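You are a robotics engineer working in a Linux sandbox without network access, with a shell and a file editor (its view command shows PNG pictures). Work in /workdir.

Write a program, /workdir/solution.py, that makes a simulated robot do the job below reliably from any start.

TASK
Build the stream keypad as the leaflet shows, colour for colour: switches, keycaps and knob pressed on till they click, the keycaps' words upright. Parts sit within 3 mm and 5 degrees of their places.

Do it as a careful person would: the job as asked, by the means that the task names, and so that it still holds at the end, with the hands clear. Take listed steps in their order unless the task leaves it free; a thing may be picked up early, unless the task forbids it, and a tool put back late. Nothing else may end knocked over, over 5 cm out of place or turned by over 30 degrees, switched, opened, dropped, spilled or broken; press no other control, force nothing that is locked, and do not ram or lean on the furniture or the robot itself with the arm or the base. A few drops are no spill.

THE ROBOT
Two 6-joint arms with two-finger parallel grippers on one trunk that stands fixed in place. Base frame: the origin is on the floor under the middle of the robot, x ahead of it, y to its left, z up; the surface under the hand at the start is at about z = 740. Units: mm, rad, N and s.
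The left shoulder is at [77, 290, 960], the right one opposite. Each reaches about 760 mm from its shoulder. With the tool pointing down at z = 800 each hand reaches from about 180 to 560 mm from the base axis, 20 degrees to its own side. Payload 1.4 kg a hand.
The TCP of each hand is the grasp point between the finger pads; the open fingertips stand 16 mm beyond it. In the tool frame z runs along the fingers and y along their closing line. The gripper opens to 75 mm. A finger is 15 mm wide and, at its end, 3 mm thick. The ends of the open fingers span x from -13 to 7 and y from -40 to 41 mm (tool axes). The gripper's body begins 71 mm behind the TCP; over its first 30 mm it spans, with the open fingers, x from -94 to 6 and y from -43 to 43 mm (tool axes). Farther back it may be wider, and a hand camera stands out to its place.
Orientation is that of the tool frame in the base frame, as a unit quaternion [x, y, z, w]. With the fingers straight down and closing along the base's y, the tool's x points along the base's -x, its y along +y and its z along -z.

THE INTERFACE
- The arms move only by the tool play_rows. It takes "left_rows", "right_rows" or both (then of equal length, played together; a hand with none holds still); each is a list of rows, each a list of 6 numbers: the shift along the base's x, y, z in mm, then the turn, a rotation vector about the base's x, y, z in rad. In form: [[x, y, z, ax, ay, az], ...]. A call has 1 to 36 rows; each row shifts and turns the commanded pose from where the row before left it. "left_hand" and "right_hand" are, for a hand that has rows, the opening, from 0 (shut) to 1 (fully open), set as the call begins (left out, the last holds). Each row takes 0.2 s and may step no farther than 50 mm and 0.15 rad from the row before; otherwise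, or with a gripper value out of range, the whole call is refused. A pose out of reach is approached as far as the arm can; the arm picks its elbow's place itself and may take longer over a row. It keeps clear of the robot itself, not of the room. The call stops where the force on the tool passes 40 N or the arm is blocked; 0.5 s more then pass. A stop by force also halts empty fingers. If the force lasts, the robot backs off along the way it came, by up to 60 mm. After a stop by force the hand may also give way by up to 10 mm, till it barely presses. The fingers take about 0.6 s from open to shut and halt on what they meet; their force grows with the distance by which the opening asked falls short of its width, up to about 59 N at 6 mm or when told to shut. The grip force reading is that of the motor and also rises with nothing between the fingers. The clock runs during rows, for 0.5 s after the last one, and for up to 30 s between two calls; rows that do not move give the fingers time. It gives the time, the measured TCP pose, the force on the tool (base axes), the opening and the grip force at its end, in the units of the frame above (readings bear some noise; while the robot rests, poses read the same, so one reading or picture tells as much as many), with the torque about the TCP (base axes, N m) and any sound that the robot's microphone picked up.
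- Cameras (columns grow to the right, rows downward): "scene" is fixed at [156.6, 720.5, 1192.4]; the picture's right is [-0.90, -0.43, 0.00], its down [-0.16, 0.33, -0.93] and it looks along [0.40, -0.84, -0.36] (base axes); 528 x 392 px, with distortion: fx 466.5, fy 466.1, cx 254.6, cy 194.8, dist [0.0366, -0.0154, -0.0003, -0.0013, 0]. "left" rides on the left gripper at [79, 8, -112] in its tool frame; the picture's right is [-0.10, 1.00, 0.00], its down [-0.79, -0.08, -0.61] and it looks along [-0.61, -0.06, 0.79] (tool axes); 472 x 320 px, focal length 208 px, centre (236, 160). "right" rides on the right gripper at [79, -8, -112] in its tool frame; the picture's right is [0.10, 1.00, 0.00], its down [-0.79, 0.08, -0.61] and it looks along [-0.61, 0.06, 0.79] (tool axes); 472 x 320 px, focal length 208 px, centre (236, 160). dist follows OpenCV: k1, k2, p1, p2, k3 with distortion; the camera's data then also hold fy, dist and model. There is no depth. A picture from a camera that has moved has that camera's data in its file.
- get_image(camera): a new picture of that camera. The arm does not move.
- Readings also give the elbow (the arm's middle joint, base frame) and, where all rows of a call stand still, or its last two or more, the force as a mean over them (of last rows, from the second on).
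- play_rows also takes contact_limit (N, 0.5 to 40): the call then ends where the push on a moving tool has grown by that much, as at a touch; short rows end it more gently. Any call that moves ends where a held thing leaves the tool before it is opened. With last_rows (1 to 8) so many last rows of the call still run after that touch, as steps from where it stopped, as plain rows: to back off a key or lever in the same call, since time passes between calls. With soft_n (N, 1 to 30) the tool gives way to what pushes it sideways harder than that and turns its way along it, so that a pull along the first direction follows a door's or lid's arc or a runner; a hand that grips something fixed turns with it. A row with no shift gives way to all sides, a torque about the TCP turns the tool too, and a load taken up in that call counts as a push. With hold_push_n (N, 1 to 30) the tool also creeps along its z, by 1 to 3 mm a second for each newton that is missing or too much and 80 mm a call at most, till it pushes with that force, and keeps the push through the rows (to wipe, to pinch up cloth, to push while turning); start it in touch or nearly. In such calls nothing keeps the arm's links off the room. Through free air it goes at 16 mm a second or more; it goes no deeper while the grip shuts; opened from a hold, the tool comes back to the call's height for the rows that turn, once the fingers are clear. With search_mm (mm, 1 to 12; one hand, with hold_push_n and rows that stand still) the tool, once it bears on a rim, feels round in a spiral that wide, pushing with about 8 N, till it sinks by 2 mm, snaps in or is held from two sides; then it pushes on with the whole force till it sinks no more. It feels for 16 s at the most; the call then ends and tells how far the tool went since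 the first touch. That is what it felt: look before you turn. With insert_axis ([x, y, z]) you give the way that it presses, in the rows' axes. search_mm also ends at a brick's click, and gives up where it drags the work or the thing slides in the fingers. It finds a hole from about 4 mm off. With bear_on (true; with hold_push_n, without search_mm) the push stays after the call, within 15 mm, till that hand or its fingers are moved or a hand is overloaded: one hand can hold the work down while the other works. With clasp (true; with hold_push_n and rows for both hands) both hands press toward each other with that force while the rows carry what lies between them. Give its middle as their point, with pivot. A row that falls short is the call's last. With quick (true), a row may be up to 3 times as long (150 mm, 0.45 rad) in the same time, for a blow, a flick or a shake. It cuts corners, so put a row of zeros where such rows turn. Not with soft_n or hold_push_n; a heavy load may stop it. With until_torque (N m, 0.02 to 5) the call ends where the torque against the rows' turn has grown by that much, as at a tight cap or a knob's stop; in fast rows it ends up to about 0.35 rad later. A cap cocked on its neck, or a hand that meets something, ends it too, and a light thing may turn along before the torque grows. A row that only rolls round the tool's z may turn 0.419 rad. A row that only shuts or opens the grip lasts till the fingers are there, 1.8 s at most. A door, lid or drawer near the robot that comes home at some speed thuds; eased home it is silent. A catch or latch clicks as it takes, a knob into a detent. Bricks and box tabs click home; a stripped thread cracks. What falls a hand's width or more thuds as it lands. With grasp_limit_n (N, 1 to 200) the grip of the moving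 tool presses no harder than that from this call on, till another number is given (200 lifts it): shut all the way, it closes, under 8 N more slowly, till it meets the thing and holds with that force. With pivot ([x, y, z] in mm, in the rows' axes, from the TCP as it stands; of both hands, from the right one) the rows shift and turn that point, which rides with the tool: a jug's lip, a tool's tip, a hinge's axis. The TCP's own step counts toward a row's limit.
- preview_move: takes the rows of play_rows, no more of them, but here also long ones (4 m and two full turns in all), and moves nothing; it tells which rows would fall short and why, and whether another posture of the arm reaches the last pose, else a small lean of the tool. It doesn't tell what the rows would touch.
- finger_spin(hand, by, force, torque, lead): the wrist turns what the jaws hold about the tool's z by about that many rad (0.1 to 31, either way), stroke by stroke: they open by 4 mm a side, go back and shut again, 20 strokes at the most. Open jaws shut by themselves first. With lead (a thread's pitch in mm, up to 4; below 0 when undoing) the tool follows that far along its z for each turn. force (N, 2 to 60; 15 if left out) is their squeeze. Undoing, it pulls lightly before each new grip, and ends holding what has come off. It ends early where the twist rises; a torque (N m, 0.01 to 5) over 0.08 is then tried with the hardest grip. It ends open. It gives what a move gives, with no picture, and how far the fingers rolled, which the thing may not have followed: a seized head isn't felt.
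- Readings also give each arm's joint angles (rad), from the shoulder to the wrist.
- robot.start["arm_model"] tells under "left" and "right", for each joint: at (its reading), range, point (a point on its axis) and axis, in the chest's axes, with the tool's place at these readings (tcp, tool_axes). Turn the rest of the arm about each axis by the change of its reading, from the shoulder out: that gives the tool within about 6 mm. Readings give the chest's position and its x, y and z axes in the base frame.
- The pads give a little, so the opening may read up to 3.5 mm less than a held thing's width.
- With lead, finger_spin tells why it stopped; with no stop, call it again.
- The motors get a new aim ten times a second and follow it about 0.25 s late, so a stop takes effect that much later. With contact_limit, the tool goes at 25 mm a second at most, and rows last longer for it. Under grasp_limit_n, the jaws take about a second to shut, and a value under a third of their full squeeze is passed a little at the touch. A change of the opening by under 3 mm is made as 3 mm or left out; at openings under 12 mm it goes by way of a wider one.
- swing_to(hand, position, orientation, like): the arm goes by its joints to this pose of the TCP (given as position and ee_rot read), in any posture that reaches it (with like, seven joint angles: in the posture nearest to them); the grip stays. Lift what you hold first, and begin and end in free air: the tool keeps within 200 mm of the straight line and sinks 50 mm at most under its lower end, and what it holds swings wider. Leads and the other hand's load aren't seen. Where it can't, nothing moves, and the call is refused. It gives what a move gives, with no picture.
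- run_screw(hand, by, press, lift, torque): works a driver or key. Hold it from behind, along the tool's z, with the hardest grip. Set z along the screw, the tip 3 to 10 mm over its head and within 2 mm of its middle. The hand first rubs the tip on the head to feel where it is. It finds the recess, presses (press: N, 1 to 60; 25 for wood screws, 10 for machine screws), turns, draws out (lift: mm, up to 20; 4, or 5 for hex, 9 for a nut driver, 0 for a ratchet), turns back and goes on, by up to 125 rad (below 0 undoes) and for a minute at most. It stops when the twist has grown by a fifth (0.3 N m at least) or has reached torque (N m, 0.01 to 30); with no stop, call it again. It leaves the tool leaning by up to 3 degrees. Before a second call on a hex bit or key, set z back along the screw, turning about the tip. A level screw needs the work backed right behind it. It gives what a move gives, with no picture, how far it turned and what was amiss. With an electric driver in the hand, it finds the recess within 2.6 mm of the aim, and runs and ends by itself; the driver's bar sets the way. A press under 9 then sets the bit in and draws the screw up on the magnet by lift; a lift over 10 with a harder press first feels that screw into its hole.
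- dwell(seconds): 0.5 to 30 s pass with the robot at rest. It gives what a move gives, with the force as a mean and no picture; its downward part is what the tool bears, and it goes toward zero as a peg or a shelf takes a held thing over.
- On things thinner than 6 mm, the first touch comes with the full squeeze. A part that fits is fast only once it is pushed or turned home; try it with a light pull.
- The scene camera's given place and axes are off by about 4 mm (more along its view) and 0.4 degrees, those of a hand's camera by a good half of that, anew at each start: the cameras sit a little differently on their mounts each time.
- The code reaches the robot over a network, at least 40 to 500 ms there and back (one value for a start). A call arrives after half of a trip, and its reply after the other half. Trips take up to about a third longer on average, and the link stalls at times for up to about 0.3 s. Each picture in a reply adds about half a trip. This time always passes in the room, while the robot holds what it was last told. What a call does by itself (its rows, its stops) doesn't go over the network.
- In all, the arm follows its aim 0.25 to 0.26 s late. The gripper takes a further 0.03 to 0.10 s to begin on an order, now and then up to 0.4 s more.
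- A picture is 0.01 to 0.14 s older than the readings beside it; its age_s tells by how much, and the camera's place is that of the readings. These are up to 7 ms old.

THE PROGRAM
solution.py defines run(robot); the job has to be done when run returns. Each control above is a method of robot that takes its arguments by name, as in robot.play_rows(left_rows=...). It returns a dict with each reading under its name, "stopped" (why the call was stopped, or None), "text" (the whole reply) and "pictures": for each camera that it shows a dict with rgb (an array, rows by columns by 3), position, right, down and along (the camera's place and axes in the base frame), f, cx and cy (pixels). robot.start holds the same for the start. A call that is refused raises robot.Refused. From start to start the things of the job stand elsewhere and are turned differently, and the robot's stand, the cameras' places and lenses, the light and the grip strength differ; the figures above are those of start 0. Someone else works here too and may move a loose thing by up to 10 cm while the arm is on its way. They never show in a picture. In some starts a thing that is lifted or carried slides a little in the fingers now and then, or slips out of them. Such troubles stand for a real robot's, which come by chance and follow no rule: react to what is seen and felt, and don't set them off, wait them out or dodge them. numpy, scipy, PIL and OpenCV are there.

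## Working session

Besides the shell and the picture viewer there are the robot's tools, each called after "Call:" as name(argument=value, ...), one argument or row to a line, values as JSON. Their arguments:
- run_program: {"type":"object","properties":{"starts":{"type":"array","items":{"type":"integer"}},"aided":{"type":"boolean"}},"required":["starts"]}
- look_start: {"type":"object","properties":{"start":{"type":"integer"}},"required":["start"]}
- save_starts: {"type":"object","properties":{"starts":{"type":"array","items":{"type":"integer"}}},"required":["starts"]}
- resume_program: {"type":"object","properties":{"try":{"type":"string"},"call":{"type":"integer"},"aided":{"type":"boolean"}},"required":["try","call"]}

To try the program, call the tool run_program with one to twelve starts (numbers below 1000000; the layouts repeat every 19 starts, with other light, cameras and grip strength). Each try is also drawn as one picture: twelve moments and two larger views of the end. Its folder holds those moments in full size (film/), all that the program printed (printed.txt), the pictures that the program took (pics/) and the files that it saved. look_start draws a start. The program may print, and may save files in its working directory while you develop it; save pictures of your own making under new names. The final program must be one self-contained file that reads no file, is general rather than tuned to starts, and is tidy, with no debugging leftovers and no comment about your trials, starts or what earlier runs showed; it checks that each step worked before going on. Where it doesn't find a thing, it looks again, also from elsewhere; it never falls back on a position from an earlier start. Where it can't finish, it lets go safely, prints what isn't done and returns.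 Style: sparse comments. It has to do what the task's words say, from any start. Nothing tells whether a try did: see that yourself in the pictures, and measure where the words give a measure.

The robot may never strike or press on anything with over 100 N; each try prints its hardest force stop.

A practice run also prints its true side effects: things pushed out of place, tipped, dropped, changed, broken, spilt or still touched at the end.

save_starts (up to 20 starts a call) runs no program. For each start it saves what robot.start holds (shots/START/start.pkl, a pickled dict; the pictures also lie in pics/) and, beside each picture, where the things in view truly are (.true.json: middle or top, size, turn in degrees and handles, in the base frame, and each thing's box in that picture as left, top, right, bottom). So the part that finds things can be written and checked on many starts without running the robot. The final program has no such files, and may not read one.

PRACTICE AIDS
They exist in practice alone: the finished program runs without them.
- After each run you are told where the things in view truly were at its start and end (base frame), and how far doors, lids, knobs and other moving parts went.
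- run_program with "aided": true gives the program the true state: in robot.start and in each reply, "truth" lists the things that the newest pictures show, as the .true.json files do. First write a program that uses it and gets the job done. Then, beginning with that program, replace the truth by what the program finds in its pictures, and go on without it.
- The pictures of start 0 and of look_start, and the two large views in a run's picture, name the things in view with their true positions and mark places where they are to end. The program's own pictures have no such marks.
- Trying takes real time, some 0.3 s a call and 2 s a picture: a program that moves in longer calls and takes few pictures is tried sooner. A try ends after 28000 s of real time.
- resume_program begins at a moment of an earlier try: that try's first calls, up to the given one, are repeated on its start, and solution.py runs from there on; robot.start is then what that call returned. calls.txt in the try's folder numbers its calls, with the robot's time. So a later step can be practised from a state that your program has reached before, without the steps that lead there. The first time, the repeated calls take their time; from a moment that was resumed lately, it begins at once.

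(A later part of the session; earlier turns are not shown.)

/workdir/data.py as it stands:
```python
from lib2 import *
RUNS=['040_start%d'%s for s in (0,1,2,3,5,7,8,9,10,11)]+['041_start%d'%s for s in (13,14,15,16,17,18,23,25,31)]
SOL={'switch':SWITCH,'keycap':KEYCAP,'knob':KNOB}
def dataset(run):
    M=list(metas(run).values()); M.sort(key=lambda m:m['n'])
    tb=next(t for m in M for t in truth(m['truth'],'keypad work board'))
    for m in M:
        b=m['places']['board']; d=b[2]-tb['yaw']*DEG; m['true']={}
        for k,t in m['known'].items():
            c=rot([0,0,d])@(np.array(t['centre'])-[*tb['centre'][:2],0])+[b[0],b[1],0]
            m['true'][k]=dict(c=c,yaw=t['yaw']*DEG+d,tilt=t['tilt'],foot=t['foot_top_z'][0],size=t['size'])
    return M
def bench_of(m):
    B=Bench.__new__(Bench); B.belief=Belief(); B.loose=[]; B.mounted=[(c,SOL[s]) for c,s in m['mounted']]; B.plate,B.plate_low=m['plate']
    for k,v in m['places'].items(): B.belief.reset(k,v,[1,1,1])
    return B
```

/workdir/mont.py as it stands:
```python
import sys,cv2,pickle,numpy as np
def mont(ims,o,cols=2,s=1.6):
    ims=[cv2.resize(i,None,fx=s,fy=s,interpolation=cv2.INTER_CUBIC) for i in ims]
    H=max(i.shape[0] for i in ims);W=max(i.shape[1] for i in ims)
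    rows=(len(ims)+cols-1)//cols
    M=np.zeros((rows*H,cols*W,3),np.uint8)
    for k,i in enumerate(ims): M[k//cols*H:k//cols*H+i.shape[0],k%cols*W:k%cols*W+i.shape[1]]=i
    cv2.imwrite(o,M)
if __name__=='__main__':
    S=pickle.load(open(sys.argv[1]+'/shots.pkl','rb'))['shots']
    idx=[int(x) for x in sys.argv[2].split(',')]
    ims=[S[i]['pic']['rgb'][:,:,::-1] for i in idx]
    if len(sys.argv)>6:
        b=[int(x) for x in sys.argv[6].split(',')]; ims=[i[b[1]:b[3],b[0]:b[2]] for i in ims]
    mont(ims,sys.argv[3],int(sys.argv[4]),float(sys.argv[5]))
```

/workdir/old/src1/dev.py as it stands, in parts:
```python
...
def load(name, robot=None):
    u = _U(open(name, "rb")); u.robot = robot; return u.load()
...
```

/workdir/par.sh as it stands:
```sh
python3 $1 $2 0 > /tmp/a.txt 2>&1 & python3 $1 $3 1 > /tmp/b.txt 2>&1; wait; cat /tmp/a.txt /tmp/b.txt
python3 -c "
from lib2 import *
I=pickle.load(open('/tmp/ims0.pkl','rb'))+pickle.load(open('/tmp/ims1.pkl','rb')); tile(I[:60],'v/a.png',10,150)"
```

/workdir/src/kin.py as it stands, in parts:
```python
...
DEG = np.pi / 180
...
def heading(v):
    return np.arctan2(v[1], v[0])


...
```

```bash
cd /workdir && ls runs | tail -40; ls runs/039*; cat runs/039*/out.txt | sed -n 150,700p | grep -v "hover\|track" | cut -c1-220
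```

```text
022_start4
023_start4
024_start4
025_start4
026_start4
027_start4
028_start4
029_start4
030_start4
031_start4
032_start4
033_start4
034_start4
035_start4
036_start0
037_start4
038_start4
039_start12
039_start4
040_start0
040_start1
040_start10
040_start11
040_start12
040_start2
040_start3
040_start5
040_start6
040_start7
040_start8
040_start9
041_start13
041_start14
041_start15
041_start16
041_start17
041_start18
041_start23
041_start25
041_start31
runs/039_start12:
calls.txt
ck_near.pkl
film
film.png
log.pkl
out.txt
pics
printed.txt
solution.py

runs/039_start4:
calls.txt
ck_bluekeycap.pkl
ck_blueswitch.pkl
ck_greenkeycap.pkl
ck_greenswitch.pkl
ck_near.pkl
ck_orangekeycap.pkl
ck_orangeswitch.pkl
ck_plate.pkl
ck_purpleswitch.pkl
ck_redkeycap.pkl
ck_redswitch.pkl
ck_tealknob.pkl
ck_whitekeycap.pkl
ck_yellowkeycap.pkl
ck_yellowswitch.pkl
film
film.png
log.pkl
out.txt
pics
printed.txt
solution.py
148   at part [ 0.9 -0.4  0.2] [ 0.2 -1.3  1.8]
149   gripped 13.2 [-0.7 -0.5  3.2]
150   hold [ 2.8  0.2 22.4] planned [ 2.  -0.  22.9] turn [ 0.1 -0.3  0.3] {'board': (71, 69), 'case': (29, 23)}
160   landed [ 1.  -1.5  5.1] [-0.5 -1.2  0.2]
162   touch [-0.2 -1.3] [ 1.2 -1.3  5.2] [-1.   0.  11.4] 13.2 {'board': (287, 257), 'case': (181, 157)} TRUE du 2 dv 0 h 5 yaw -89 tilt 7
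165   landed [-2.  -2.9  5.7] [-1.3  0.7  6. ]
167   touch [-0.5 -1.2] [-2.7 -3.1  5.2] [-1.3  0.2 11. ] 13.2 {'board': (279, 259), 'case': (183, 161)} TRUE du -2 dv -2 h 5 yaw -89 tilt 7
170   landed [-0.2 -1.8  3.3] [ 0.  -0.5  2.1]
172   touch [-0.5 -1.2] [-0.7 -1.8  0.8] [-2.6  1.1  8.6] 13.2 {'board': (268, 253), 'case': (178, 149)} TRUE du 0 dv -1 h 0 yaw -89 tilt 7
173   press 6 [-0.4 -2.   1.1] [-1.4  1.5  8.8] 13.2 
174   press 13 [-1.  -2.2 -0.1] [-2.3  1.9 15.6] 13.2 
175   press 20 [-1.4 -3.2 -1. ] [-1.4  1.2 22.8] 13.2 
176   press 27 [-4.  -6.8 -7.3] [-0.3  0.4 28.1] 13.2 
177 STOP left stopped in row 4 (left hand): the arm was blocked; the commanded pose is now the measured one [-0.9  0.7  5. ]
177   press 34 [-0.5 -1.4  1.4] [-0.9  0.7  5. ] 13.2 
181 NO CLICK yellow switch  TRUE du 0 dv 0 h 1 yaw -89 tilt 0
181 CKPT yellowswitch 181 cpu 14
185 plan blue switch cost 0.1 left direct opening 25.3 hold [ 3.9  0.  22.3] tool z [ 0.1 -0.3 -1. ] yaw -70
194   at part [ 0.7 -1.   0. ] [ 0.1 -0.4  2.2]
195   gripped 14.2 [-1.3  0.1  3.1]
196   hold [ 3.8  0.1 21.1] planned [ 3.9  0.  22.3] turn [ 0.1 -0.1 -0. ] {'board': (43, 36), 'case': (68, 53)}
208   landed [-2.  -2.1  4.8] [-1.5  0.8  5.2]
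210   touch [-0.3 -1.5] [-2.  -2.2  5. ] [-1.2  0.2 10.3] 14.0 {'board': (281, 259), 'case': (171, 144)} TRUE du -2 dv -1 h 5 yaw -180 tilt 0
213   landed [-0.2 -2.2  5.6] [-0.6 -0.1 10.1]
215   touch [-0.2 -1.2] [-0.6 -1.1  1.3] [-1.   0.1  8.6] 14.0 {'board': (266, 248), 'case': (168, 143)} TRUE du 0 dv 0 h 1 yaw -180 tilt 0
216   press 6 [ 0.2 -1.3  1.5] [ 0.9 -0.3  8.8] 14.0 
217   press 13 [-0.6 -1.8  0.2] [-0.3  0.6 16.3] 14.0 
218   press 20 [-1.3 -2.8 -1.7] [-1.5  1.4 22.6] 14.0 snap
222 MOUNTED blue switch snap TRUE du 0 dv 0 h 0 yaw -180 tilt 0
222 CKPT blueswitch 222 cpu 16
226 plan green switch cost 0.2 left direct opening 25.3 hold [ 3.9  0.  22.3] tool z [-0.1 -0.3 -1. ] yaw -103
239   at part [-1.9  2.4 -3.3] [-0.7 -0.1  0.5]
239 TROUBLE the fingers did not get round the green switch ['    arm, direct = self.take(part, True)', '    raise Trouble("the fingers did not get round the %s %s" % (part.colour, solid.name))']
246 plan green switch cost 0.2 left direct opening 25.3 hold [ 3.9 -0.  22.3] tool z [-0.1 -0.3 -1. ] yaw -103
259   at part [-2.6  1.9 -3.3] [-0.5  0.9  1.2]
259 TROUBLE the fingers did not get round the green switch ['    arm, direct = self.take(part, True)', '    raise Trouble("the fingers did not get round the %s %s" % (part.colour, solid.name))']
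266 plan green switch cost 0.2 left direct opening 25.3 hold [ 3.9 -0.  22.3] tool z [-0.1 -0.3 -1. ] yaw -103
279   at part [-0.8  4.  -4.6] [-1.1  0.7  1.6]
279 TROUBLE the fingers did not get round the green switch ['    arm, direct = self.take(part, True)', '    raise Trouble("the fingers did not get round the %s %s" % (part.colour, solid.name))']
286 plan green switch cost 0.2 left direct opening 25.3 hold [ 3.9 -0.  22.3] tool z [-0.1 -0.3 -1. ] yaw -103
299   at part [-1.6  2.4 -3.7] [0.4 0.4 1.4]
299 TROUBLE the fingers did not get round the green switch ['    arm, direct = self.take(part, True)', '    raise Trouble("the fingers did not get round the %s %s" % (part.colour, solid.name))']
306 plan green switch cost 0.2 left direct opening 25.3 hold [ 3.9 -0.  22.3] tool z [-0.1 -0.3 -1. ] yaw -103
319   at part [-1.6  4.8 -5.3] [-1.8  0.8  2.4]
319 TROUBLE the fingers did not get round the green switch ['    arm, direct = self.take(part, True)', '    raise Trouble("the fingers did not get round the %s %s" % (part.colour, solid.name))']
326 plan green switch cost 0.2 left direct opening 25.3 hold [ 3.9  0.  22.3] tool z [-0.1 -0.3 -1. ] yaw -103
339   at part [-1.5  2.3 -3.7] [-0.8 -0.4  1.1]
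339 TROUBLE the fingers did not get round the green switch ['    arm, direct = self.take(part, True)', '    raise Trouble("the fingers did not get round the %s %s" % (part.colour, solid.name))']
346 plan green switch cost 0.2 left direct opening 25.3 hold [ 3.9  0.  22.3] tool z [-0.1 -0.3 -1. ] yaw -103
359   at part [-1.4  2.5 -2.9] [-0.5  0.7  0.9]
359 TROUBLE the fingers did not get round the green switch ['    arm, direct = self.take(part, True)', '    raise Trouble("the fingers did not get round the %s %s" % (part.colour, solid.name))']
366 plan green switch cost 0.2 left direct opening 25.3 hold [ 3.9  0.  22.3] tool z [-0.1 -0.3 -1. ] yaw -103
379   at part [-1.3  3.7 -4.4] [-0.9  0.3  1.5]
379 TROUBLE the fingers did not get round the green switch ['    arm, direct = self.take(part, True)', '    raise Trouble("the fingers did not get round the %s %s" % (part.colour, solid.name))']
386 plan green switch cost 0.2 left direct opening 25.3 hold [ 3.9  0.  22.3] tool z [-0.1 -0.3 -1. ] yaw -103
399   at part [-0.7  2.4 -2.6] [-1.1 -0.4  1.2]
399 TROUBLE the fingers did not get round the green switch ['    arm, direct = self.take(part, True)', '    raise Trouble("the fingers did not get round the %s %s" % (part.colour, solid.name))']
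406 plan green switch cost 0.2 left direct opening 25.3 hold [ 3.9 -0.  22.3] tool z [-0.1 -0.3 -1. ] yaw -103
419   at part [-0.7  3.4 -3.8] [-1.5  0.2  2.3]
419 TROUBLE the fingers did not get round the green switch ['    arm, direct = self.take(part, True)', '    raise Trouble("the fingers did not get round the %s %s" % (part.colour, solid.name))']
426 plan green switch cost 0.2 left direct opening 25.3 hold [ 3.9 -0.  22.3] tool z [-0.1 -0.3 -1. ] yaw -103
439   at part [ 0.4  2.6 -3.5] [-0.3  0.4  2.1]
439 TROUBLE the fingers did not get round the green switch ['    arm, direct = self.take(part, True)', '    raise Trouble("the fingers did not get round the %s %s" % (part.colour, solid.name))']
446 plan green switch cost 0.2 left direct opening 25.3 hold [ 3.9  0.  22.3] tool z [-0.1 -0.3 -1. ] yaw -103
459   at part [-0.3  2.8 -2. ] [0.4 0.4 0.5]
460   gripped 14.5 [-0.3 -0.2  3.3]
461   hold [-0.9 -0.2 20.2] planned [ 3.9  0.  22.3] turn [ 0.2 -0.5 -0.1] {'board': (37, 37), 'case': (2, 2)}
470   landed [-0.6 -1.2  3.4] [ 0.1 -0.5  1.1]
472   touch [-0.4 -1.4] [-0.3 -1.   2.2] [-1.4  0.5  8.1] 14.5 {'board': (259, 242), 'case': (154, 131)} TRUE du -0 dv -1 h 2 yaw -180 tilt 1
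473   press 6 [ 0.1 -1.2  1.9] [-3.6  3.3  7.9] 14.5 
474   press 13 [-0.4 -1.8  0.7] [-2.6  3.1 15.3] 14.5 
475   press 20 [-0.8 -2.6 -0.5] [ 0.2  0.5 22.8] 14.5 
476   press 27 [-3.7 -6.1 -7.2] [-1.3  2.2 27.9] 14.5 
477 STOP left stopped in row 4 (left hand): the arm was blocked (hand on something outside); the commanded pose is now the measured one [-0.1 -0.1  6.1]
477   press 34 [-0.3 -0.9  1.9] [-0.1 -0.1  6.1] 14.5 
481 NO CLICK green switch  TRUE du 0 dv 0 h 1 yaw -180 tilt 0
481 CKPT greenswitch 481 cpu 39
486 plan purple switch cost 0.3 left direct opening 25.3 hold [ 3.9  0.  22.3] tool z [ 0.2 -0.2 -1. ] yaw -41
499   at part [ 0.1  0.7 -0.6] [-0.1 -0.6  2.3]
500   gripped 13.2 [ 0.1 -0.3  2.9]
501   hold [ 3.8  0.1 22.2] planned [ 3.9  0.  22.3] turn [-0.2 -0.1 -0.1] {'board': (169, 144), 'case': (64, 45)}
510   landed [ 0.  -1.5  4.6] [-0.2 -0.4  2.1]
512   touch [-0.4 -1.3] [-0.2 -1.9  2.1] [-1.2  0.   8.9] 13.0 {'board': (265, 226), 'case': (145, 116)} TRUE du 0 dv -0 h 1 yaw 0 tilt 0
513   press 6 [ 0.4 -1.7  3.1] [ 3.5 -3.1  5.8] 13.0 
514   press 13 [-0.3 -2.4  1.6] [ 1.6 -1.  11.6] 13.0 
515   press 20 [-1.1 -3.1  0.6] [-1.   1.3 15.5] 13.0 
516   press 27 [-2.3 -4.9 -2.4] [ 0.4 -1.1 22.7] 13.2 snap
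520 MOUNTED purple switch snap TRUE du 0 dv -0 h 0 yaw 0 tilt 0
520 CKPT purpleswitch 520 cpu 41
524 plan orange switch cost 0.1 right direct opening 25.3 hold [ 3.9  0.  22.3] tool z [-0.1  0.3 -1. ] yaw -255
534   at part [0.9 0.8 0.3] [0.7 1.3 1.6]
535   gripped 13.2 [-0.6 -0.3  3.4]
536   hold [ 3.4 -0.2 22.3] planned [ 3.9  0.  22.3] turn [ 0.2 -0.1  0.2] {'board': (35, 34), 'case': (89, 64)}
544   landed [ 0.8 -1.1  3.9] [-0.9  0.3  3.2]
546   touch [0. 0.] [ 0.4 -1.4  1.6] [-2.1 -0.7  7.6] 13.2 {'board': (226, 211), 'case': (131, 105)} TRUE du 0 dv -0 h 1 yaw -179 tilt 0
547   press 6 [-0.6 -1.5  2.7] [3.  2.  5.2] 13.2 
548   press 13 [-0.7 -2.4  1.4] [1.9 1.  9.5] 13.2 
549   press 20 [-0.8 -3.5 -0. ] [ 0.8  0.6 15.7] 13.2 
550   press 27 [ 0.5 -5.9 -2.4] [ 0.3  0.3 22. ] 13.2 snap
554 MOUNTED orange switch snap TRUE du 0 dv -0 h 0 yaw -180 tilt 0
554 CKPT orangeswitch 554 cpu 43
558 plan white keycap cost 0.3 left direct opening 27.5 hold [ 0.   0.  17.3] tool z [ 0.  0. -1.] yaw 12
570   at part [ 0.7 -0.1 -0.6] [-0.7 -0.6  1.2]
571   gripped 16.8 [-0.3 -0.4  3.1]
572   hold [-1.5 -0.3 16.7] planned [ 0.   0.  17.3] turn [ 0.1 -0.2  0.2] {'board': (1, 1), 'case': (0, 0)}
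582   landed [-1.4 -2.9 15.3] [-2.4  0.6  1.9]
584   touch [0. 0.] [-1.3 -2.5 15.3] [-2.1  0.7  9. ] 16.8 {'board': (181, 179), 'case': (131, 80)} TRUE du -2 dv -6 h 16 yaw 0 tilt 1
587   landed [ 0.1  1.8 14.8] [-0.4  0.   2.2]
589   touch [0. 0.] [ 0.3  2.9 11.8] [-1.7  0.4  7.4] 16.8 {'board': (181, 179), 'case': (130, 77)} TRUE du 0 dv -1 h 13 yaw 0 tilt 1
590   press 6 [ 0.9  2.5 11.9] [-4.3  2.1  6.9] 16.8 
591   press 13 [0.1 3.  9.7] [-2.6  1.9 13.5] 16.8 snap
595 MOUNTED white keycap snap TRUE du 0 dv 0 h 12 yaw 0 tilt 0
595 CKPT whitekeycap 595 cpu 46
603 plan green keycap cost 0.8 left direct opening 27.5 hold [ 0.6  0.  20.1] tool z [ 0.3 -0.3 -0.9] yaw -53
610   at part [-0.2  1.  -1.2] [-0.3  0.4  1.5]
611   gripped 17.0 [-0.3 -0.5  3. ]
612   hold [-2.3  0.  19.5] planned [ 0.6  0.  20.1] turn [ 0.3 -0.2 -0.1] {'board': (145, 103), 'case': (31, 14)}
622   landed [-0.2  1.5 14.1] [-0.4 -0.5  2.4]
624   touch [0.2 1.4] [-0.5  1.7 13.9] [-1.5 -0.   8.6] 17.0 {'board': (321, 284), 'case': (130, 115)} TRUE du 0 dv 0 h 14 yaw -1 tilt 1
625   press 6 [-0.1  1.6 13.7] [-2.6  1.7  9.8] 17.0 
626   press 13 [-1.3  0.2 10.4] [-2.1  1.3 16.5] 17.0 snap, snap
630 MOUNTED green keycap snap, snap TRUE du 0 dv 0 h 12 yaw -1 tilt 0
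630 CKPT greenkeycap 630 cpu 48
635 plan orange keycap cost 3.7 left via rest opening 27.5 hold [ 7.8  0.  16.7] tool z [ 0.4  0.2 -0.9] yaw 33
644   at part [ 1.8  0.3 -0.6] [-0.4 -0.7  1.2]
645   gripped 16.8 [-0.3 -0.7  2.8]
646   hold [ 7.8 -0.2 17. ] planned [ 7.8  0.  16.7] turn [-0.2  0.   0.2] {'board': (176, 101), 'case': (0, 0)}
647 put [440.3 220.1 767.8] tool z [-0.1 -0.4 -0.9] part z [-0.  0.  1.]
652   put at [-0.8  1.  -1.7] [-0.3  0.1  2.5]
660 plan orange keycap cost 0.0 left direct opening 27.5 hold [ 2.7  0.  18.4] tool z [ 0.3 -0.1 -1. ] yaw -12
669   at part [ 0.3  0.2 -0.3] [ 0.9 -0.8  0.9]
670   gripped 16.5 [-0.8 -0.4  2.5]
671   hold [ 3.2  0.1 18. ] planned [ 2.7  0.  18.4] turn [-0.  -0.1 -0.2] {'board': (119, 112), 'case': (44, 32)}
681   landed [-0.9 -0.2 14. ] [-2.2  0.   2.5]
683   touch [-0.   1.5] [-0.4 -0.1 13.8] [-0.8 -0.1  8.7] 16.5 {'board': (295, 279), 'case': (128, 96)} TRUE du -0 dv 0 h 13 yaw 0 tilt 1
684   press 6 [-0.1 -0.2 14.6] [ 2.9 -1.5  5.7] 16.5 
685   press 13 [-0.6 -1.  12.5] [ 2.6 -1.6 12.1] 16.5 snap
689 MOUNTED orange keycap snap TRUE du 0 dv 0 h 12 yaw 1 tilt 0
689 CKPT orangekeycap 689 cpu 53
694 plan red keycap cost 5.6 right direct opening 22.5 hold [ 9.9 -0.  18.4] tool z [ 0.4  0.4 -0.8] yaw 44
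704   at part [0.2 0.3 0.1] [-0.8  0.9  2.8]
705   gripped 15.0 [-0.3  0.7  3.4]
706   hold [11.1 -0.1 18. ] planned [ 9.9 -0.  18.4] turn [0.1 0.3 0.1] {'board': (182, 145), 'case': (41, 8)}
718   landed [ 0.  -0.6 15.2] [-1.3  0.6  2.8]
720   touch [0. 0.] [-0.  -0.4 14.9] [-1.8 -0.1  9. ] 15.0 {'board': (303, 254), 'case': (120, 103)} TRUE du -0 dv 1 h 14 yaw 2 tilt 0
723   landed [ 0.1  0.8 16.4] [-1.1  1.9  3.5]
725   touch [0.  1.2] [-0.1 -0.3 14.8] [-1.6  0.2 11. ] 15.0 {'board': (304, 243), 'case': (119, 103)} TRUE du -0 dv 1 h 14 yaw 2 tilt 0
728   landed [ 0.1  0.9 16.3] [-1.6  1.   5.1]
730   touch [0.  1.8] [-0.1 -0.2 14.9] [-1.6  0.2 10. ] 15.0 {'board': (305, 258), 'case': (120, 103)} TRUE du -0 dv 1 h 14 yaw 2 tilt 1
733   landed [-1.5  6.5 19.5] [-0.6 -0.4  4.1]
735   touch [0. 2.] [-1.6  5.9 18.3] [-0.2  0.1 10.4] 14.8 {'board': (306, 258), 'case': (124, 113)} TRUE du -2 dv 7 h 17 yaw 1 tilt 2
738   landed [ 0.2  1.5 16.8] [-1.   0.1  4.1]
740   touch [0. 2.] [ 0.1  0.2 15. ] [-1.6 -0.1  9. ] 14.8 {'board': (303, 249), 'case': (120, 106)} TRUE du -0 dv 1 h 14 yaw 1 tilt 3
743   landed [ 1.2  2.5 17.4] [-1.7 -0.4  5.3]
745   touch [0.  2.2] [ 1.1  1.5 16.3] [-2.1 -0.9 10.2] 14.8 {'board': (305, 252), 'case': (122, 107)} TRUE du 0 dv 3 h 15 yaw 1 tilt 4
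748   landed [-0.1 -0.1 16. ] [-0.2 -0.8  3.2]
750   touch [ 0.  -2.5] [-0.  -1.  13.4] [-0.4  0.5  9.4] 14.8 {'board': (301, 242), 'case': (119, 103)} TRUE du -0 dv 0 h 12 yaw 1 tilt 4
751   press 6 [-1.  -1.9 13.6] [-2.8 -3.   7.7] 14.8 
752   press 13 [-0.2 -3.7 11.5] [-1.4 -1.6 14.1] 14.8 snap
756 MOUNTED red keycap snap TRUE du 0 dv 0 h 13 yaw 0 tilt 0
756 CKPT redkeycap 756 cpu 57
760 plan blue keycap cost 3.7 right via rest opening 27.5 hold [ 1.3  0.  18.1] tool z [ 0.1  0.1 -1. ] yaw 68
771   at part [-0.   0.1  0.8] [-0.6 -1.2  1.5]
772   gripped 16.8 [0.3 1.2 3.6]
773   hold [ 0.3  0.3 18.1] planned [ 1.3  0.  18.1] turn [ 0.1 -0.  -0.3] {'board': (61, 51), 'case': (28, 28)}
774 put [ 418.9 -177.7  767. ] tool z [ 0.  -0.1 -1. ] part z [0. 0. 1.]
779   put at [-0.4  0.6 -0.9] [-0.3  0.8  1.4]
786 plan blue keycap cost 0.0 right direct opening 27.5 hold [ 2.7 -0.  18.4] tool z [ 0.3  0.1 -1. ] yaw 19
793   at part [0.7 0.1 0.9] [-0.6  0.3  2.3]
794   gripped 16.2 [-0.1  0.7  2.4]
795   hold [ 3.8  0.2 19.1] planned [ 2.7 -0.  18.4] turn [-0.1  0.  -0.1] {'board': (91, 91), 'case': (75, 44)}
803   landed [-0.1 -0.3 14.7] [-0.1 -0.6  1.7]
805   touch [-0.  -0.5] [-0.1  0.1 13.5] [0.1 1.  9.5] 16.2 {'board': (280, 261), 'case': (119, 85)} TRUE du 0 dv 1 h 13 yaw 0 tilt 0
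806   press 6 [-1.1 -0.8 13.6] [-0.9 -0.5 10.6] 16.2 
807   press 13 [-1.  -1.6 12.1] [-0.6 -0.9 16.3] 16.2 
808   press 20 [-0.6 -2.7  9.9] [-1.1 -0.4 22.8] 16.2 snap
812 MOUNTED blue keycap snap TRUE du 0 dv -0 h 12 yaw 0 tilt 0
812 CKPT bluekeycap 812 cpu 61
816 plan yellow keycap cost 0.1 right direct opening 27.5 hold [ 2.7 -0.  18.4] tool z [ 0.   0.3 -1. ] yaw 89
830   at part [-0.3  1.3  0.5] [-0.4 -0.7  2.3]
831   gripped 16.8 [0.2 0.7 4.2]
832   hold [ 1.9 -0.4 18.5] planned [ 2.7 -0.  18.4] turn [ 0.1 -0.1  0.5] {'board': (76, 73), 'case': (0, 0)}
840   landed [ 0.1 -1.1 15.4] [-1.2 -0.4  7. ]
842   touch [-0.1 -0.3] [ 0.4 -0.5 15.3] [-0.3  0.7  9.7] 16.8 {'board': (262, 247), 'case': (112, 85)} TRUE du 0 dv -3 h 17 yaw 1 tilt 0
845   landed [-0.4  0.6 16.2] [ 0.3 -0.1  4.8]
847   touch [-0.2  0.8] [ 0.6  2.3 12. ] [-0.5  0.1  7. ] 16.8 {'board': (252, 231), 'case': (109, 86)} TRUE du 2 dv -0 h 13 yaw 1 tilt 1
848   press 6 [-0.8  1.3 11.9] [-2.8 -2.7  6.4] 16.8 
849   press 13 [-0.9  0.2 10.8] [-1.9 -2.1 13.2] 16.8 
850   press 20 [-1.  -0.2  8.8] [-0.4 -0.4 20.7] 16.8 snap
854 MOUNTED yellow keycap snap TRUE du 0 dv -0 h 12 yaw 0 tilt 0
854 CKPT yellowkeycap 854 cpu 64
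859 plan teal knob cost 0.0 right direct opening 32.6 hold [ 5.4  0.  21. ] tool z [ 0.4  0.1 -0.9] yaw 14
868   at part [ 0.3 -0.3 -0.1] [-0.3 -0.6  2.2]
869   gripped 21.2 [0.3 0.7 4.4]
870   hold [ 6.1 -0.  20.8] planned [ 5.4  0.  21. ] turn [-0. -0.  0.] {'board': (187, 163), 'case': (35, 24)}
878   landed [-0.4  0.2 12.4] [0.8 1.  2. ]
880   touch [0. 0.] [-1.2  0.4  3. ] [0.7 1.4 2.6] 21.2 {'board': (237, 215), 'case': (96, 62)} TRUE du 1 dv -0 h 3 yaw 74 tilt 0
881   press 6 [-2.3 -0.2  2.5] [-0.3 -0.4  7.9] 21.2 
882   press 13 [-2.  -1.2  1.1] [-1.2 -0.8 15. ] 21.2 
883   press 20 [-1.3 -4.7 -2.1] [-0.7 -0.7 22.5] 21.2 snap
887 MOUNTED teal knob snap TRUE du 0 dv -0 h 2 yaw 74 tilt 0
887 CKPT tealknob 887 cpu 67
```

```bash
cd /workdir && time bash par.sh t9.py 0,1,2,3,4,5,6,7,8,9 10,11,12,13,14,15,16,17,18 | cut -c1-170
```

```text
OK  040_start0 ('white', 'keycap') keycap tilt 0/0 dyaw 0 [ 1.4 -0.1  0.5] other 99 alt 12 cost 1000 area 146 0.6s
OK  040_start0 ('blue', 'switch') switch tilt 97/98 dyaw 1 [1.9 0.2 0.4] other 86 alt 41 cost 840 area 155 1.5s
BAD 040_start0 ('blue', 'keycap') keycap tilt 152/38 dyaw -10 [ 3.9 -2.9 -2.8] other 79 alt 8 cost 978 area 333 1.5s
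BAD 040_start1 ('blue', 'switch') keycap tilt 38/0 dyaw 22 [24.8 -6.   3.1] other 48 alt 7 cost 1005 area 188 1.3s
BAD 040_start3 ('white', 'keycap') keycap tilt 180/0 dyaw 3 [ 1.3 -2.5  0.5] other 99 alt 7 cost 844 area 153 0.6s
OK  040_start3 ('teal', 'knob') knob tilt 0/0 dyaw 27 [-0.2 -3.1  0.4] other 99 alt 11 cost 417 area 585 0.7s
BAD 040_start5 ('white', 'keycap') keycap tilt 24/0 dyaw 19 [0.2 4.5 3.8] other 99 alt 14 cost 1050 area 188 0.7s
OK  040_start5 ('teal', 'knob') knob tilt 0/0 dyaw 9 [ 1.3 -2.4  0.4] other 99 alt 12 cost 448 area 543 0.7s
OK  040_start7 ('green', 'switch') switch tilt 97/98 dyaw -3 [ 3.2 -0.1  0.4] other 159 alt 23 cost 694 area 38 1.6s
OK  040_start7 ('orange', 'switch') switch tilt 97/98 dyaw 2 [ 0.2 -1.1  0.4] other 27 alt 36 cost 1341 area 242 1.6s
OK  040_start7 ('teal', 'knob') knob tilt 0/0 dyaw -2 [ 0.  -8.4  0.4] other 99 alt 9 cost 595 area 525 0.7s
BAD 040_start9 ('white', 'keycap') keycap tilt 155/0 dyaw 9 [-4.  -0.4  4.4] other 99 alt 1 cost 537 area 308 0.4s
BAD 040_start9 ('orange', 'keycap') keycap tilt 0/0 dyaw -6 [-1.8  7.   0.5] other 77 alt 13 cost 781 area 342 1.3s
BAD 040_start10 ('white', 'keycap') keycap tilt 180/0 dyaw -3 [ 2.  -0.1  0.5] other 99 alt 8 cost 1031 area 176 0.8s
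OK  040_start10 ('red', 'keycap') keycap tilt 29/36 dyaw -4 [ 1.1 -6.1 -1.8] other 84 alt 38 cost 683 area 292 1.3s
OK  040_start11 ('white', 'keycap') keycap tilt 31/30 dyaw 2 [ 0.4 -0.3  0.2] other 99 alt 85 cost 618 area 176 0.8s
[[23.64, 41.39, 74.8, 93.31, 124.81, 156.77], [6.57, 11.31, 28.79, 47.88, 111.03, 140.96], [0.0, 0.0, 0.15, 0.49, 2.94, 17.25], [0.25, 0.3, 0.85, 1.31, 4.99, 15.42]]
BAD 041_start14 ('teal', 'knob') knob tilt 180/0 dyaw -27 [ 2.  -0.1  0.4] other 99 alt 5 cost 870 area 570 0.7s
OK  041_start16 ('orange', 'switch') switch tilt 0/0 dyaw -1 [-1.8 11.3  0.4] other 11 alt 92 cost 489 area 219 1.4s
OK  041_start16 ('teal', 'knob') knob tilt 0/0 dyaw -34 [0.7 0.4 0.4] other 99 alt 12 cost 815 area 625 0.8s
BAD 041_start17 ('white', 'keycap') keycap tilt 97/0 dyaw -8 [-6.  -6.5  3.1] other 99 alt 12 cost 1132 area 172 0.7s
BAD 041_start18 ('white', 'keycap') keycap tilt 0/0 dyaw -21 [ 1.5 -2.4  0.5] other 99 alt 16 cost 1060 area 95 0.7s
BAD 041_start23 ('green', 'keycap') keycap tilt 15/0 dyaw -8 [ 2.3 -5.7  3.3] other 53 alt 23 cost 1031 area 317 1.3s
BAD 041_start23 ('teal', 'knob') knob tilt 180/0 dyaw -33 [ 0.6 -0.1  0.4] other 99 alt 5 cost 714 area 591 0.7s
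BAD 041_start25 ('teal', 'knob') knob tilt 180/0 dyaw 5 [ 1.1 -0.1  0.4] other 99 alt 22 cost 683 area 523 0.9s
BAD 041_start31 ('teal', 'knob') knob tilt 180/0 dyaw -30 [1.1 0.3 0.4] other 99 alt 14 cost 980 area 481 0.7s
[[12.47, 38.43, 66.4, 94.99, 126.41, 136.53], [6.33, 12.8, 31.63, 48.43, 102.26, 121.17], [0.0, 0.0, 0.22, 0.46, 1.63, 8.43], [0.14, 0.27, 0.75, 1.22, 6.89, 11.07]]
real	2m41.065s
user	5m7.804s
sys	0m2.179s
```

View /workdir/v/a.png

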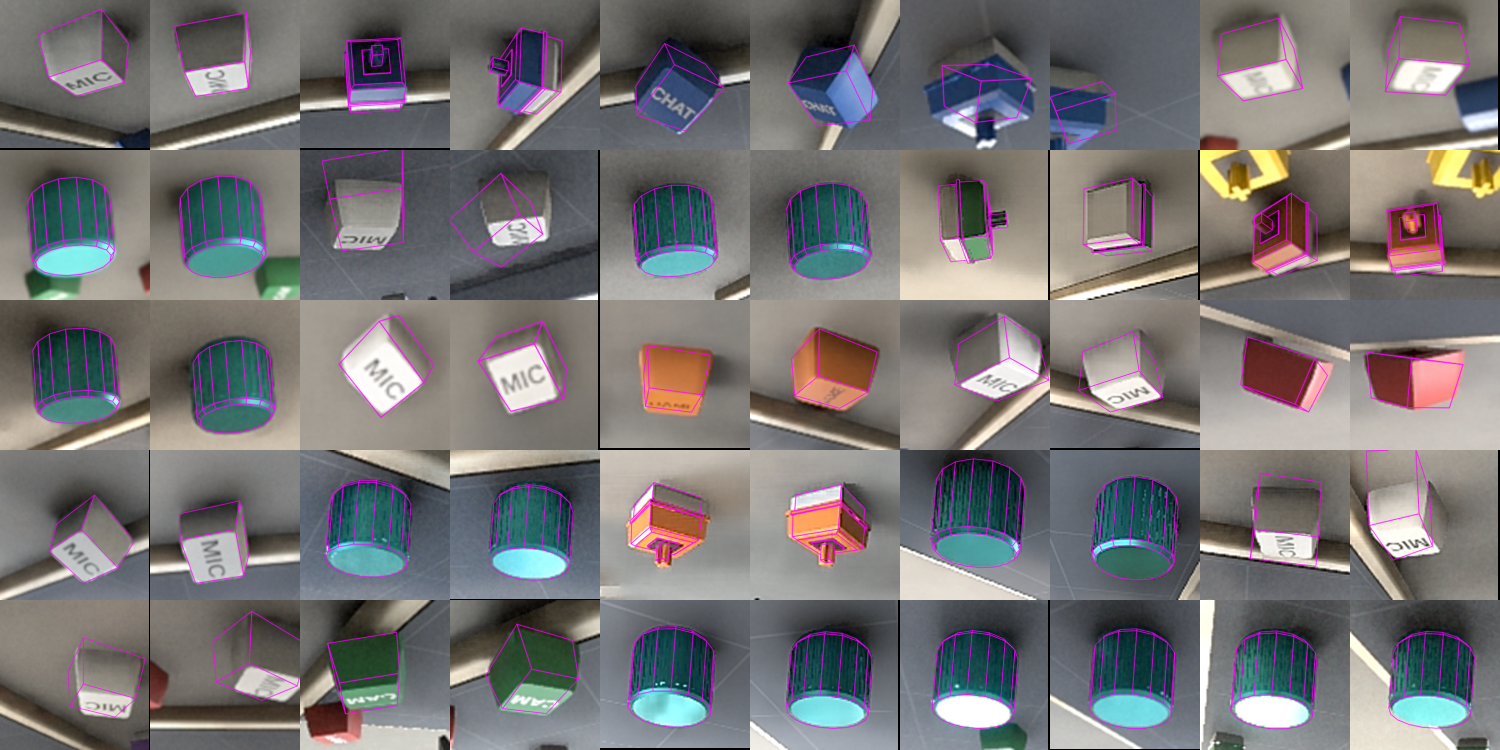

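```bash
cd /workdir && cat > t10.py <<'E'
from lib2 import *
A=pickle.load(open('/tmp/all0.pkl','rb'))+pickle.load(open('/tmp/all1.pkl','rb'))
for run,k,t,F in A:
    val=lambda g:g[3]-g[4]+.1*g[5]
    tl=lambda g:np.arccos(np.clip(g[1][2,2],-1,1))/DEG
    dy=lambda g:((heading(g[1][:,0])-t['yaw'])/DEG+45)%90-45
    ok=lambda g:g[0]==k[1] and abs(tl(g)-t['tilt'])<8 and (k[1]=='knob' or t['tilt']>2 or abs(dy(g))<5)
    if not ok(F[0]):
        print(run,k,t['tilt'])
        for g in F[:6]: print('    ',g[0],'tilt %.0f dy %.0f val %.0f area %.0f cost %.0f word %.2f'%(tl(g),dy(g),val(g),g[4],g[5],g[6]),'OK'*int(ok(g)))
W=[F[0][6] for run,k,t,F in A if k[1]=='keycap']; print(np.percentile(W,[1,5,10,25,50]))
W=[max([g[6] for g in F if g[0]=='keycap'],default=0) for run,k,t,F in A if k[1]=='switch']; print(np.percentile(W,[50,90,99,100]))
E
python3 t10.py
```

```text
040_start0 ('blue', 'keycap') 38
     keycap tilt 152 dy -10 val -225 area 333 cost 978 word 0.00 
     keycap tilt 29 dy -12 val -217 area 319 cost 916 word 0.18 
     keycap tilt 30 dy -8 val -216 area 313 cost 877 word 0.19 
     keycap tilt 180 dy -11 val -146 area 256 cost 1042 word 0.00 
     switch tilt 31 dy -6 val -146 area 246 cost 902 word 0.00 
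     switch tilt 30 dy -14 val -133 area 236 cost 935 word 0.00 
040_start1 ('blue', 'switch') 0
     keycap tilt 38 dy 22 val -78 area 188 cost 1005 word 0.00 
     keycap tilt 142 dy 25 val -71 area 183 cost 1011 word 0.00 
     keycap tilt 34 dy 13 val -64 area 174 cost 996 word 0.00 
     keycap tilt 160 dy 6 val -54 area 163 cost 988 word 0.00 
     keycap tilt 0 dy 2 val -32 area 128 cost 961 word 0.02 
     switch tilt 0 dy 2 val -29 area 124 cost 950 word 0.00 OK
040_start3 ('white', 'keycap') 0
     keycap tilt 180 dy 3 val -64 area 153 cost 844 word 0.00 
     keycap tilt 0 dy 1 val -57 area 139 cost 821 word 2.72 OK
     keycap tilt 136 dy 4 val -39 area 158 cost 1088 word 0.00 
     keycap tilt 28 dy 4 val -30 area 151 cost 1108 word 0.12 
     keycap tilt 60 dy 3 val -22 area 144 cost 1119 word 0.00 
040_start5 ('white', 'keycap') 0
     keycap tilt 24 dy 19 val -73 area 188 cost 1050 word 0.18 
     keycap tilt 158 dy 23 val -59 area 178 cost 1084 word 0.00 
     keycap tilt 151 dy 0 val -38 area 156 cost 1073 word 0.00 
     keycap tilt 0 dy 32 val -37 area 140 cost 1030 word 0.29 
     keycap tilt 29 dy -33 val 38 area 70 cost 978 word 0.00 
040_start9 ('white', 'keycap') 0
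     keycap tilt 155 dy 9 val -244 area 308 cost 537 word 0.00 
     keycap tilt 0 dy 1 val -243 area 283 cost 402 word 4.12 OK
     keycap tilt 11 dy -5 val -204 area 265 cost 508 word 2.25 
     keycap tilt 180 dy 7 val -197 area 271 cost 683 word 0.00 
040_start9 ('orange', 'keycap') 0
     keycap tilt 0 dy -6 val -264 area 342 cost 781 word 1.23 
     keycap tilt 59 dy -2 val -251 area 357 cost 959 word 0.09 
     keycap tilt 180 dy -2 val -250 area 335 cost 802 word 0.00 
     keycap tilt 97 dy -29 val -242 area 349 cost 1027 word 0.09 
     switch tilt 28 dy -25 val -187 area 294 cost 967 word 0.00 
     switch tilt 97 dy -30 val -171 area 272 cost 962 word 0.00 
040_start10 ('white', 'keycap') 0
     keycap tilt 180 dy -3 val -68 area 176 cost 1031 word 0.00 
     keycap tilt 0 dy -1 val -60 area 156 cost 956 word 3.26 OK
     keycap tilt 26 dy -4 val -46 area 167 cost 1112 word 0.04 
     keycap tilt 29 dy -6 val -3 area 125 cost 1126 word 0.05 
041_start14 ('teal', 'knob') 0
     knob tilt 180 dy -27 val -478 area 570 cost 870 word 0.00 
     knob tilt 0 dy -15 val -472 area 556 cost 835 word 0.00 OK
     knob tilt 90 dy -29 val -433 area 545 cost 1066 word 0.00 
     knob tilt 90 dy -30 val -431 area 542 cost 1056 word 0.00 
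041_start17 ('white', 'keycap') 0
     keycap tilt 97 dy -8 val -53 area 172 cost 1132 word 0.05 
     keycap tilt 0 dy 0 val -42 area 142 cost 1005 word 2.37 OK
     keycap tilt 27 dy -10 val -30 area 167 cost 1273 word 0.06 
     keycap tilt 145 dy 16 val -0 area 148 cost 1384 word 0.00 
041_start18 ('white', 'keycap') 0
     keycap tilt 0 dy -21 val 11 area 95 cost 1060 word 0.34 
     keycap tilt 180 dy -24 val 26 area 93 cost 1142 word 0.00 
     keycap tilt 97 dy 3 val 44 area 79 cost 1183 word 0.06 
     keycap tilt 97 dy 30 val 55 area 80 cost 1299 word 0.12 
041_start23 ('green', 'keycap') 0
     keycap tilt 15 dy -8 val -204 area 317 cost 1031 word 0.66 
     keycap tilt 0 dy 1 val -204 area 292 cost 885 word 1.60 OK
     keycap tilt 180 dy -3 val -181 area 285 cost 983 word 0.00 
     keycap tilt 159 dy -12 val -157 area 288 cost 1208 word 0.00 
     switch tilt 0 dy -19 val -151 area 253 cost 1024 word 0.00 
     switch tilt 28 dy -11 val -141 area 259 cost 1075 word 0.00 
041_start23 ('teal', 'knob') 0
     knob tilt 180 dy -33 val -515 area 591 cost 714 word 0.00 
     knob tilt 0 dy -33 val -510 area 580 cost 701 word 0.00 OK
     knob tilt 90 dy -37 val -469 area 563 cost 892 word 0.00 
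     knob tilt 90 dy -37 val -467 area 562 cost 900 word 0.00 
041_start25 ('teal', 'knob') 0
     knob tilt 180 dy 5 val -449 area 523 cost 683 word 0.00 
     knob tilt 0 dy 19 val -428 area 500 cost 727 word 0.00 OK
     knob tilt 23 dy -27 val -296 area 474 cost 1683 word 0.00 
     knob tilt 149 dy 6 val -266 area 471 cost 1948 word 0.00 
041_start31 ('teal', 'knob') 0
     knob tilt 180 dy -30 val -378 area 481 cost 980 word 0.00 
     knob tilt 0 dy -19 val -365 area 465 cost 1005 word 0.00 OK
     knob tilt 90 dy -36 val -312 area 438 cost 1201 word 0.00 
     knob tilt 151 dy -30 val -172 area 405 cost 2222 word 0.00 
[0.  0.1 1.2 2.1 2.7]
[0.1 0.4 0.9 1. ]
```

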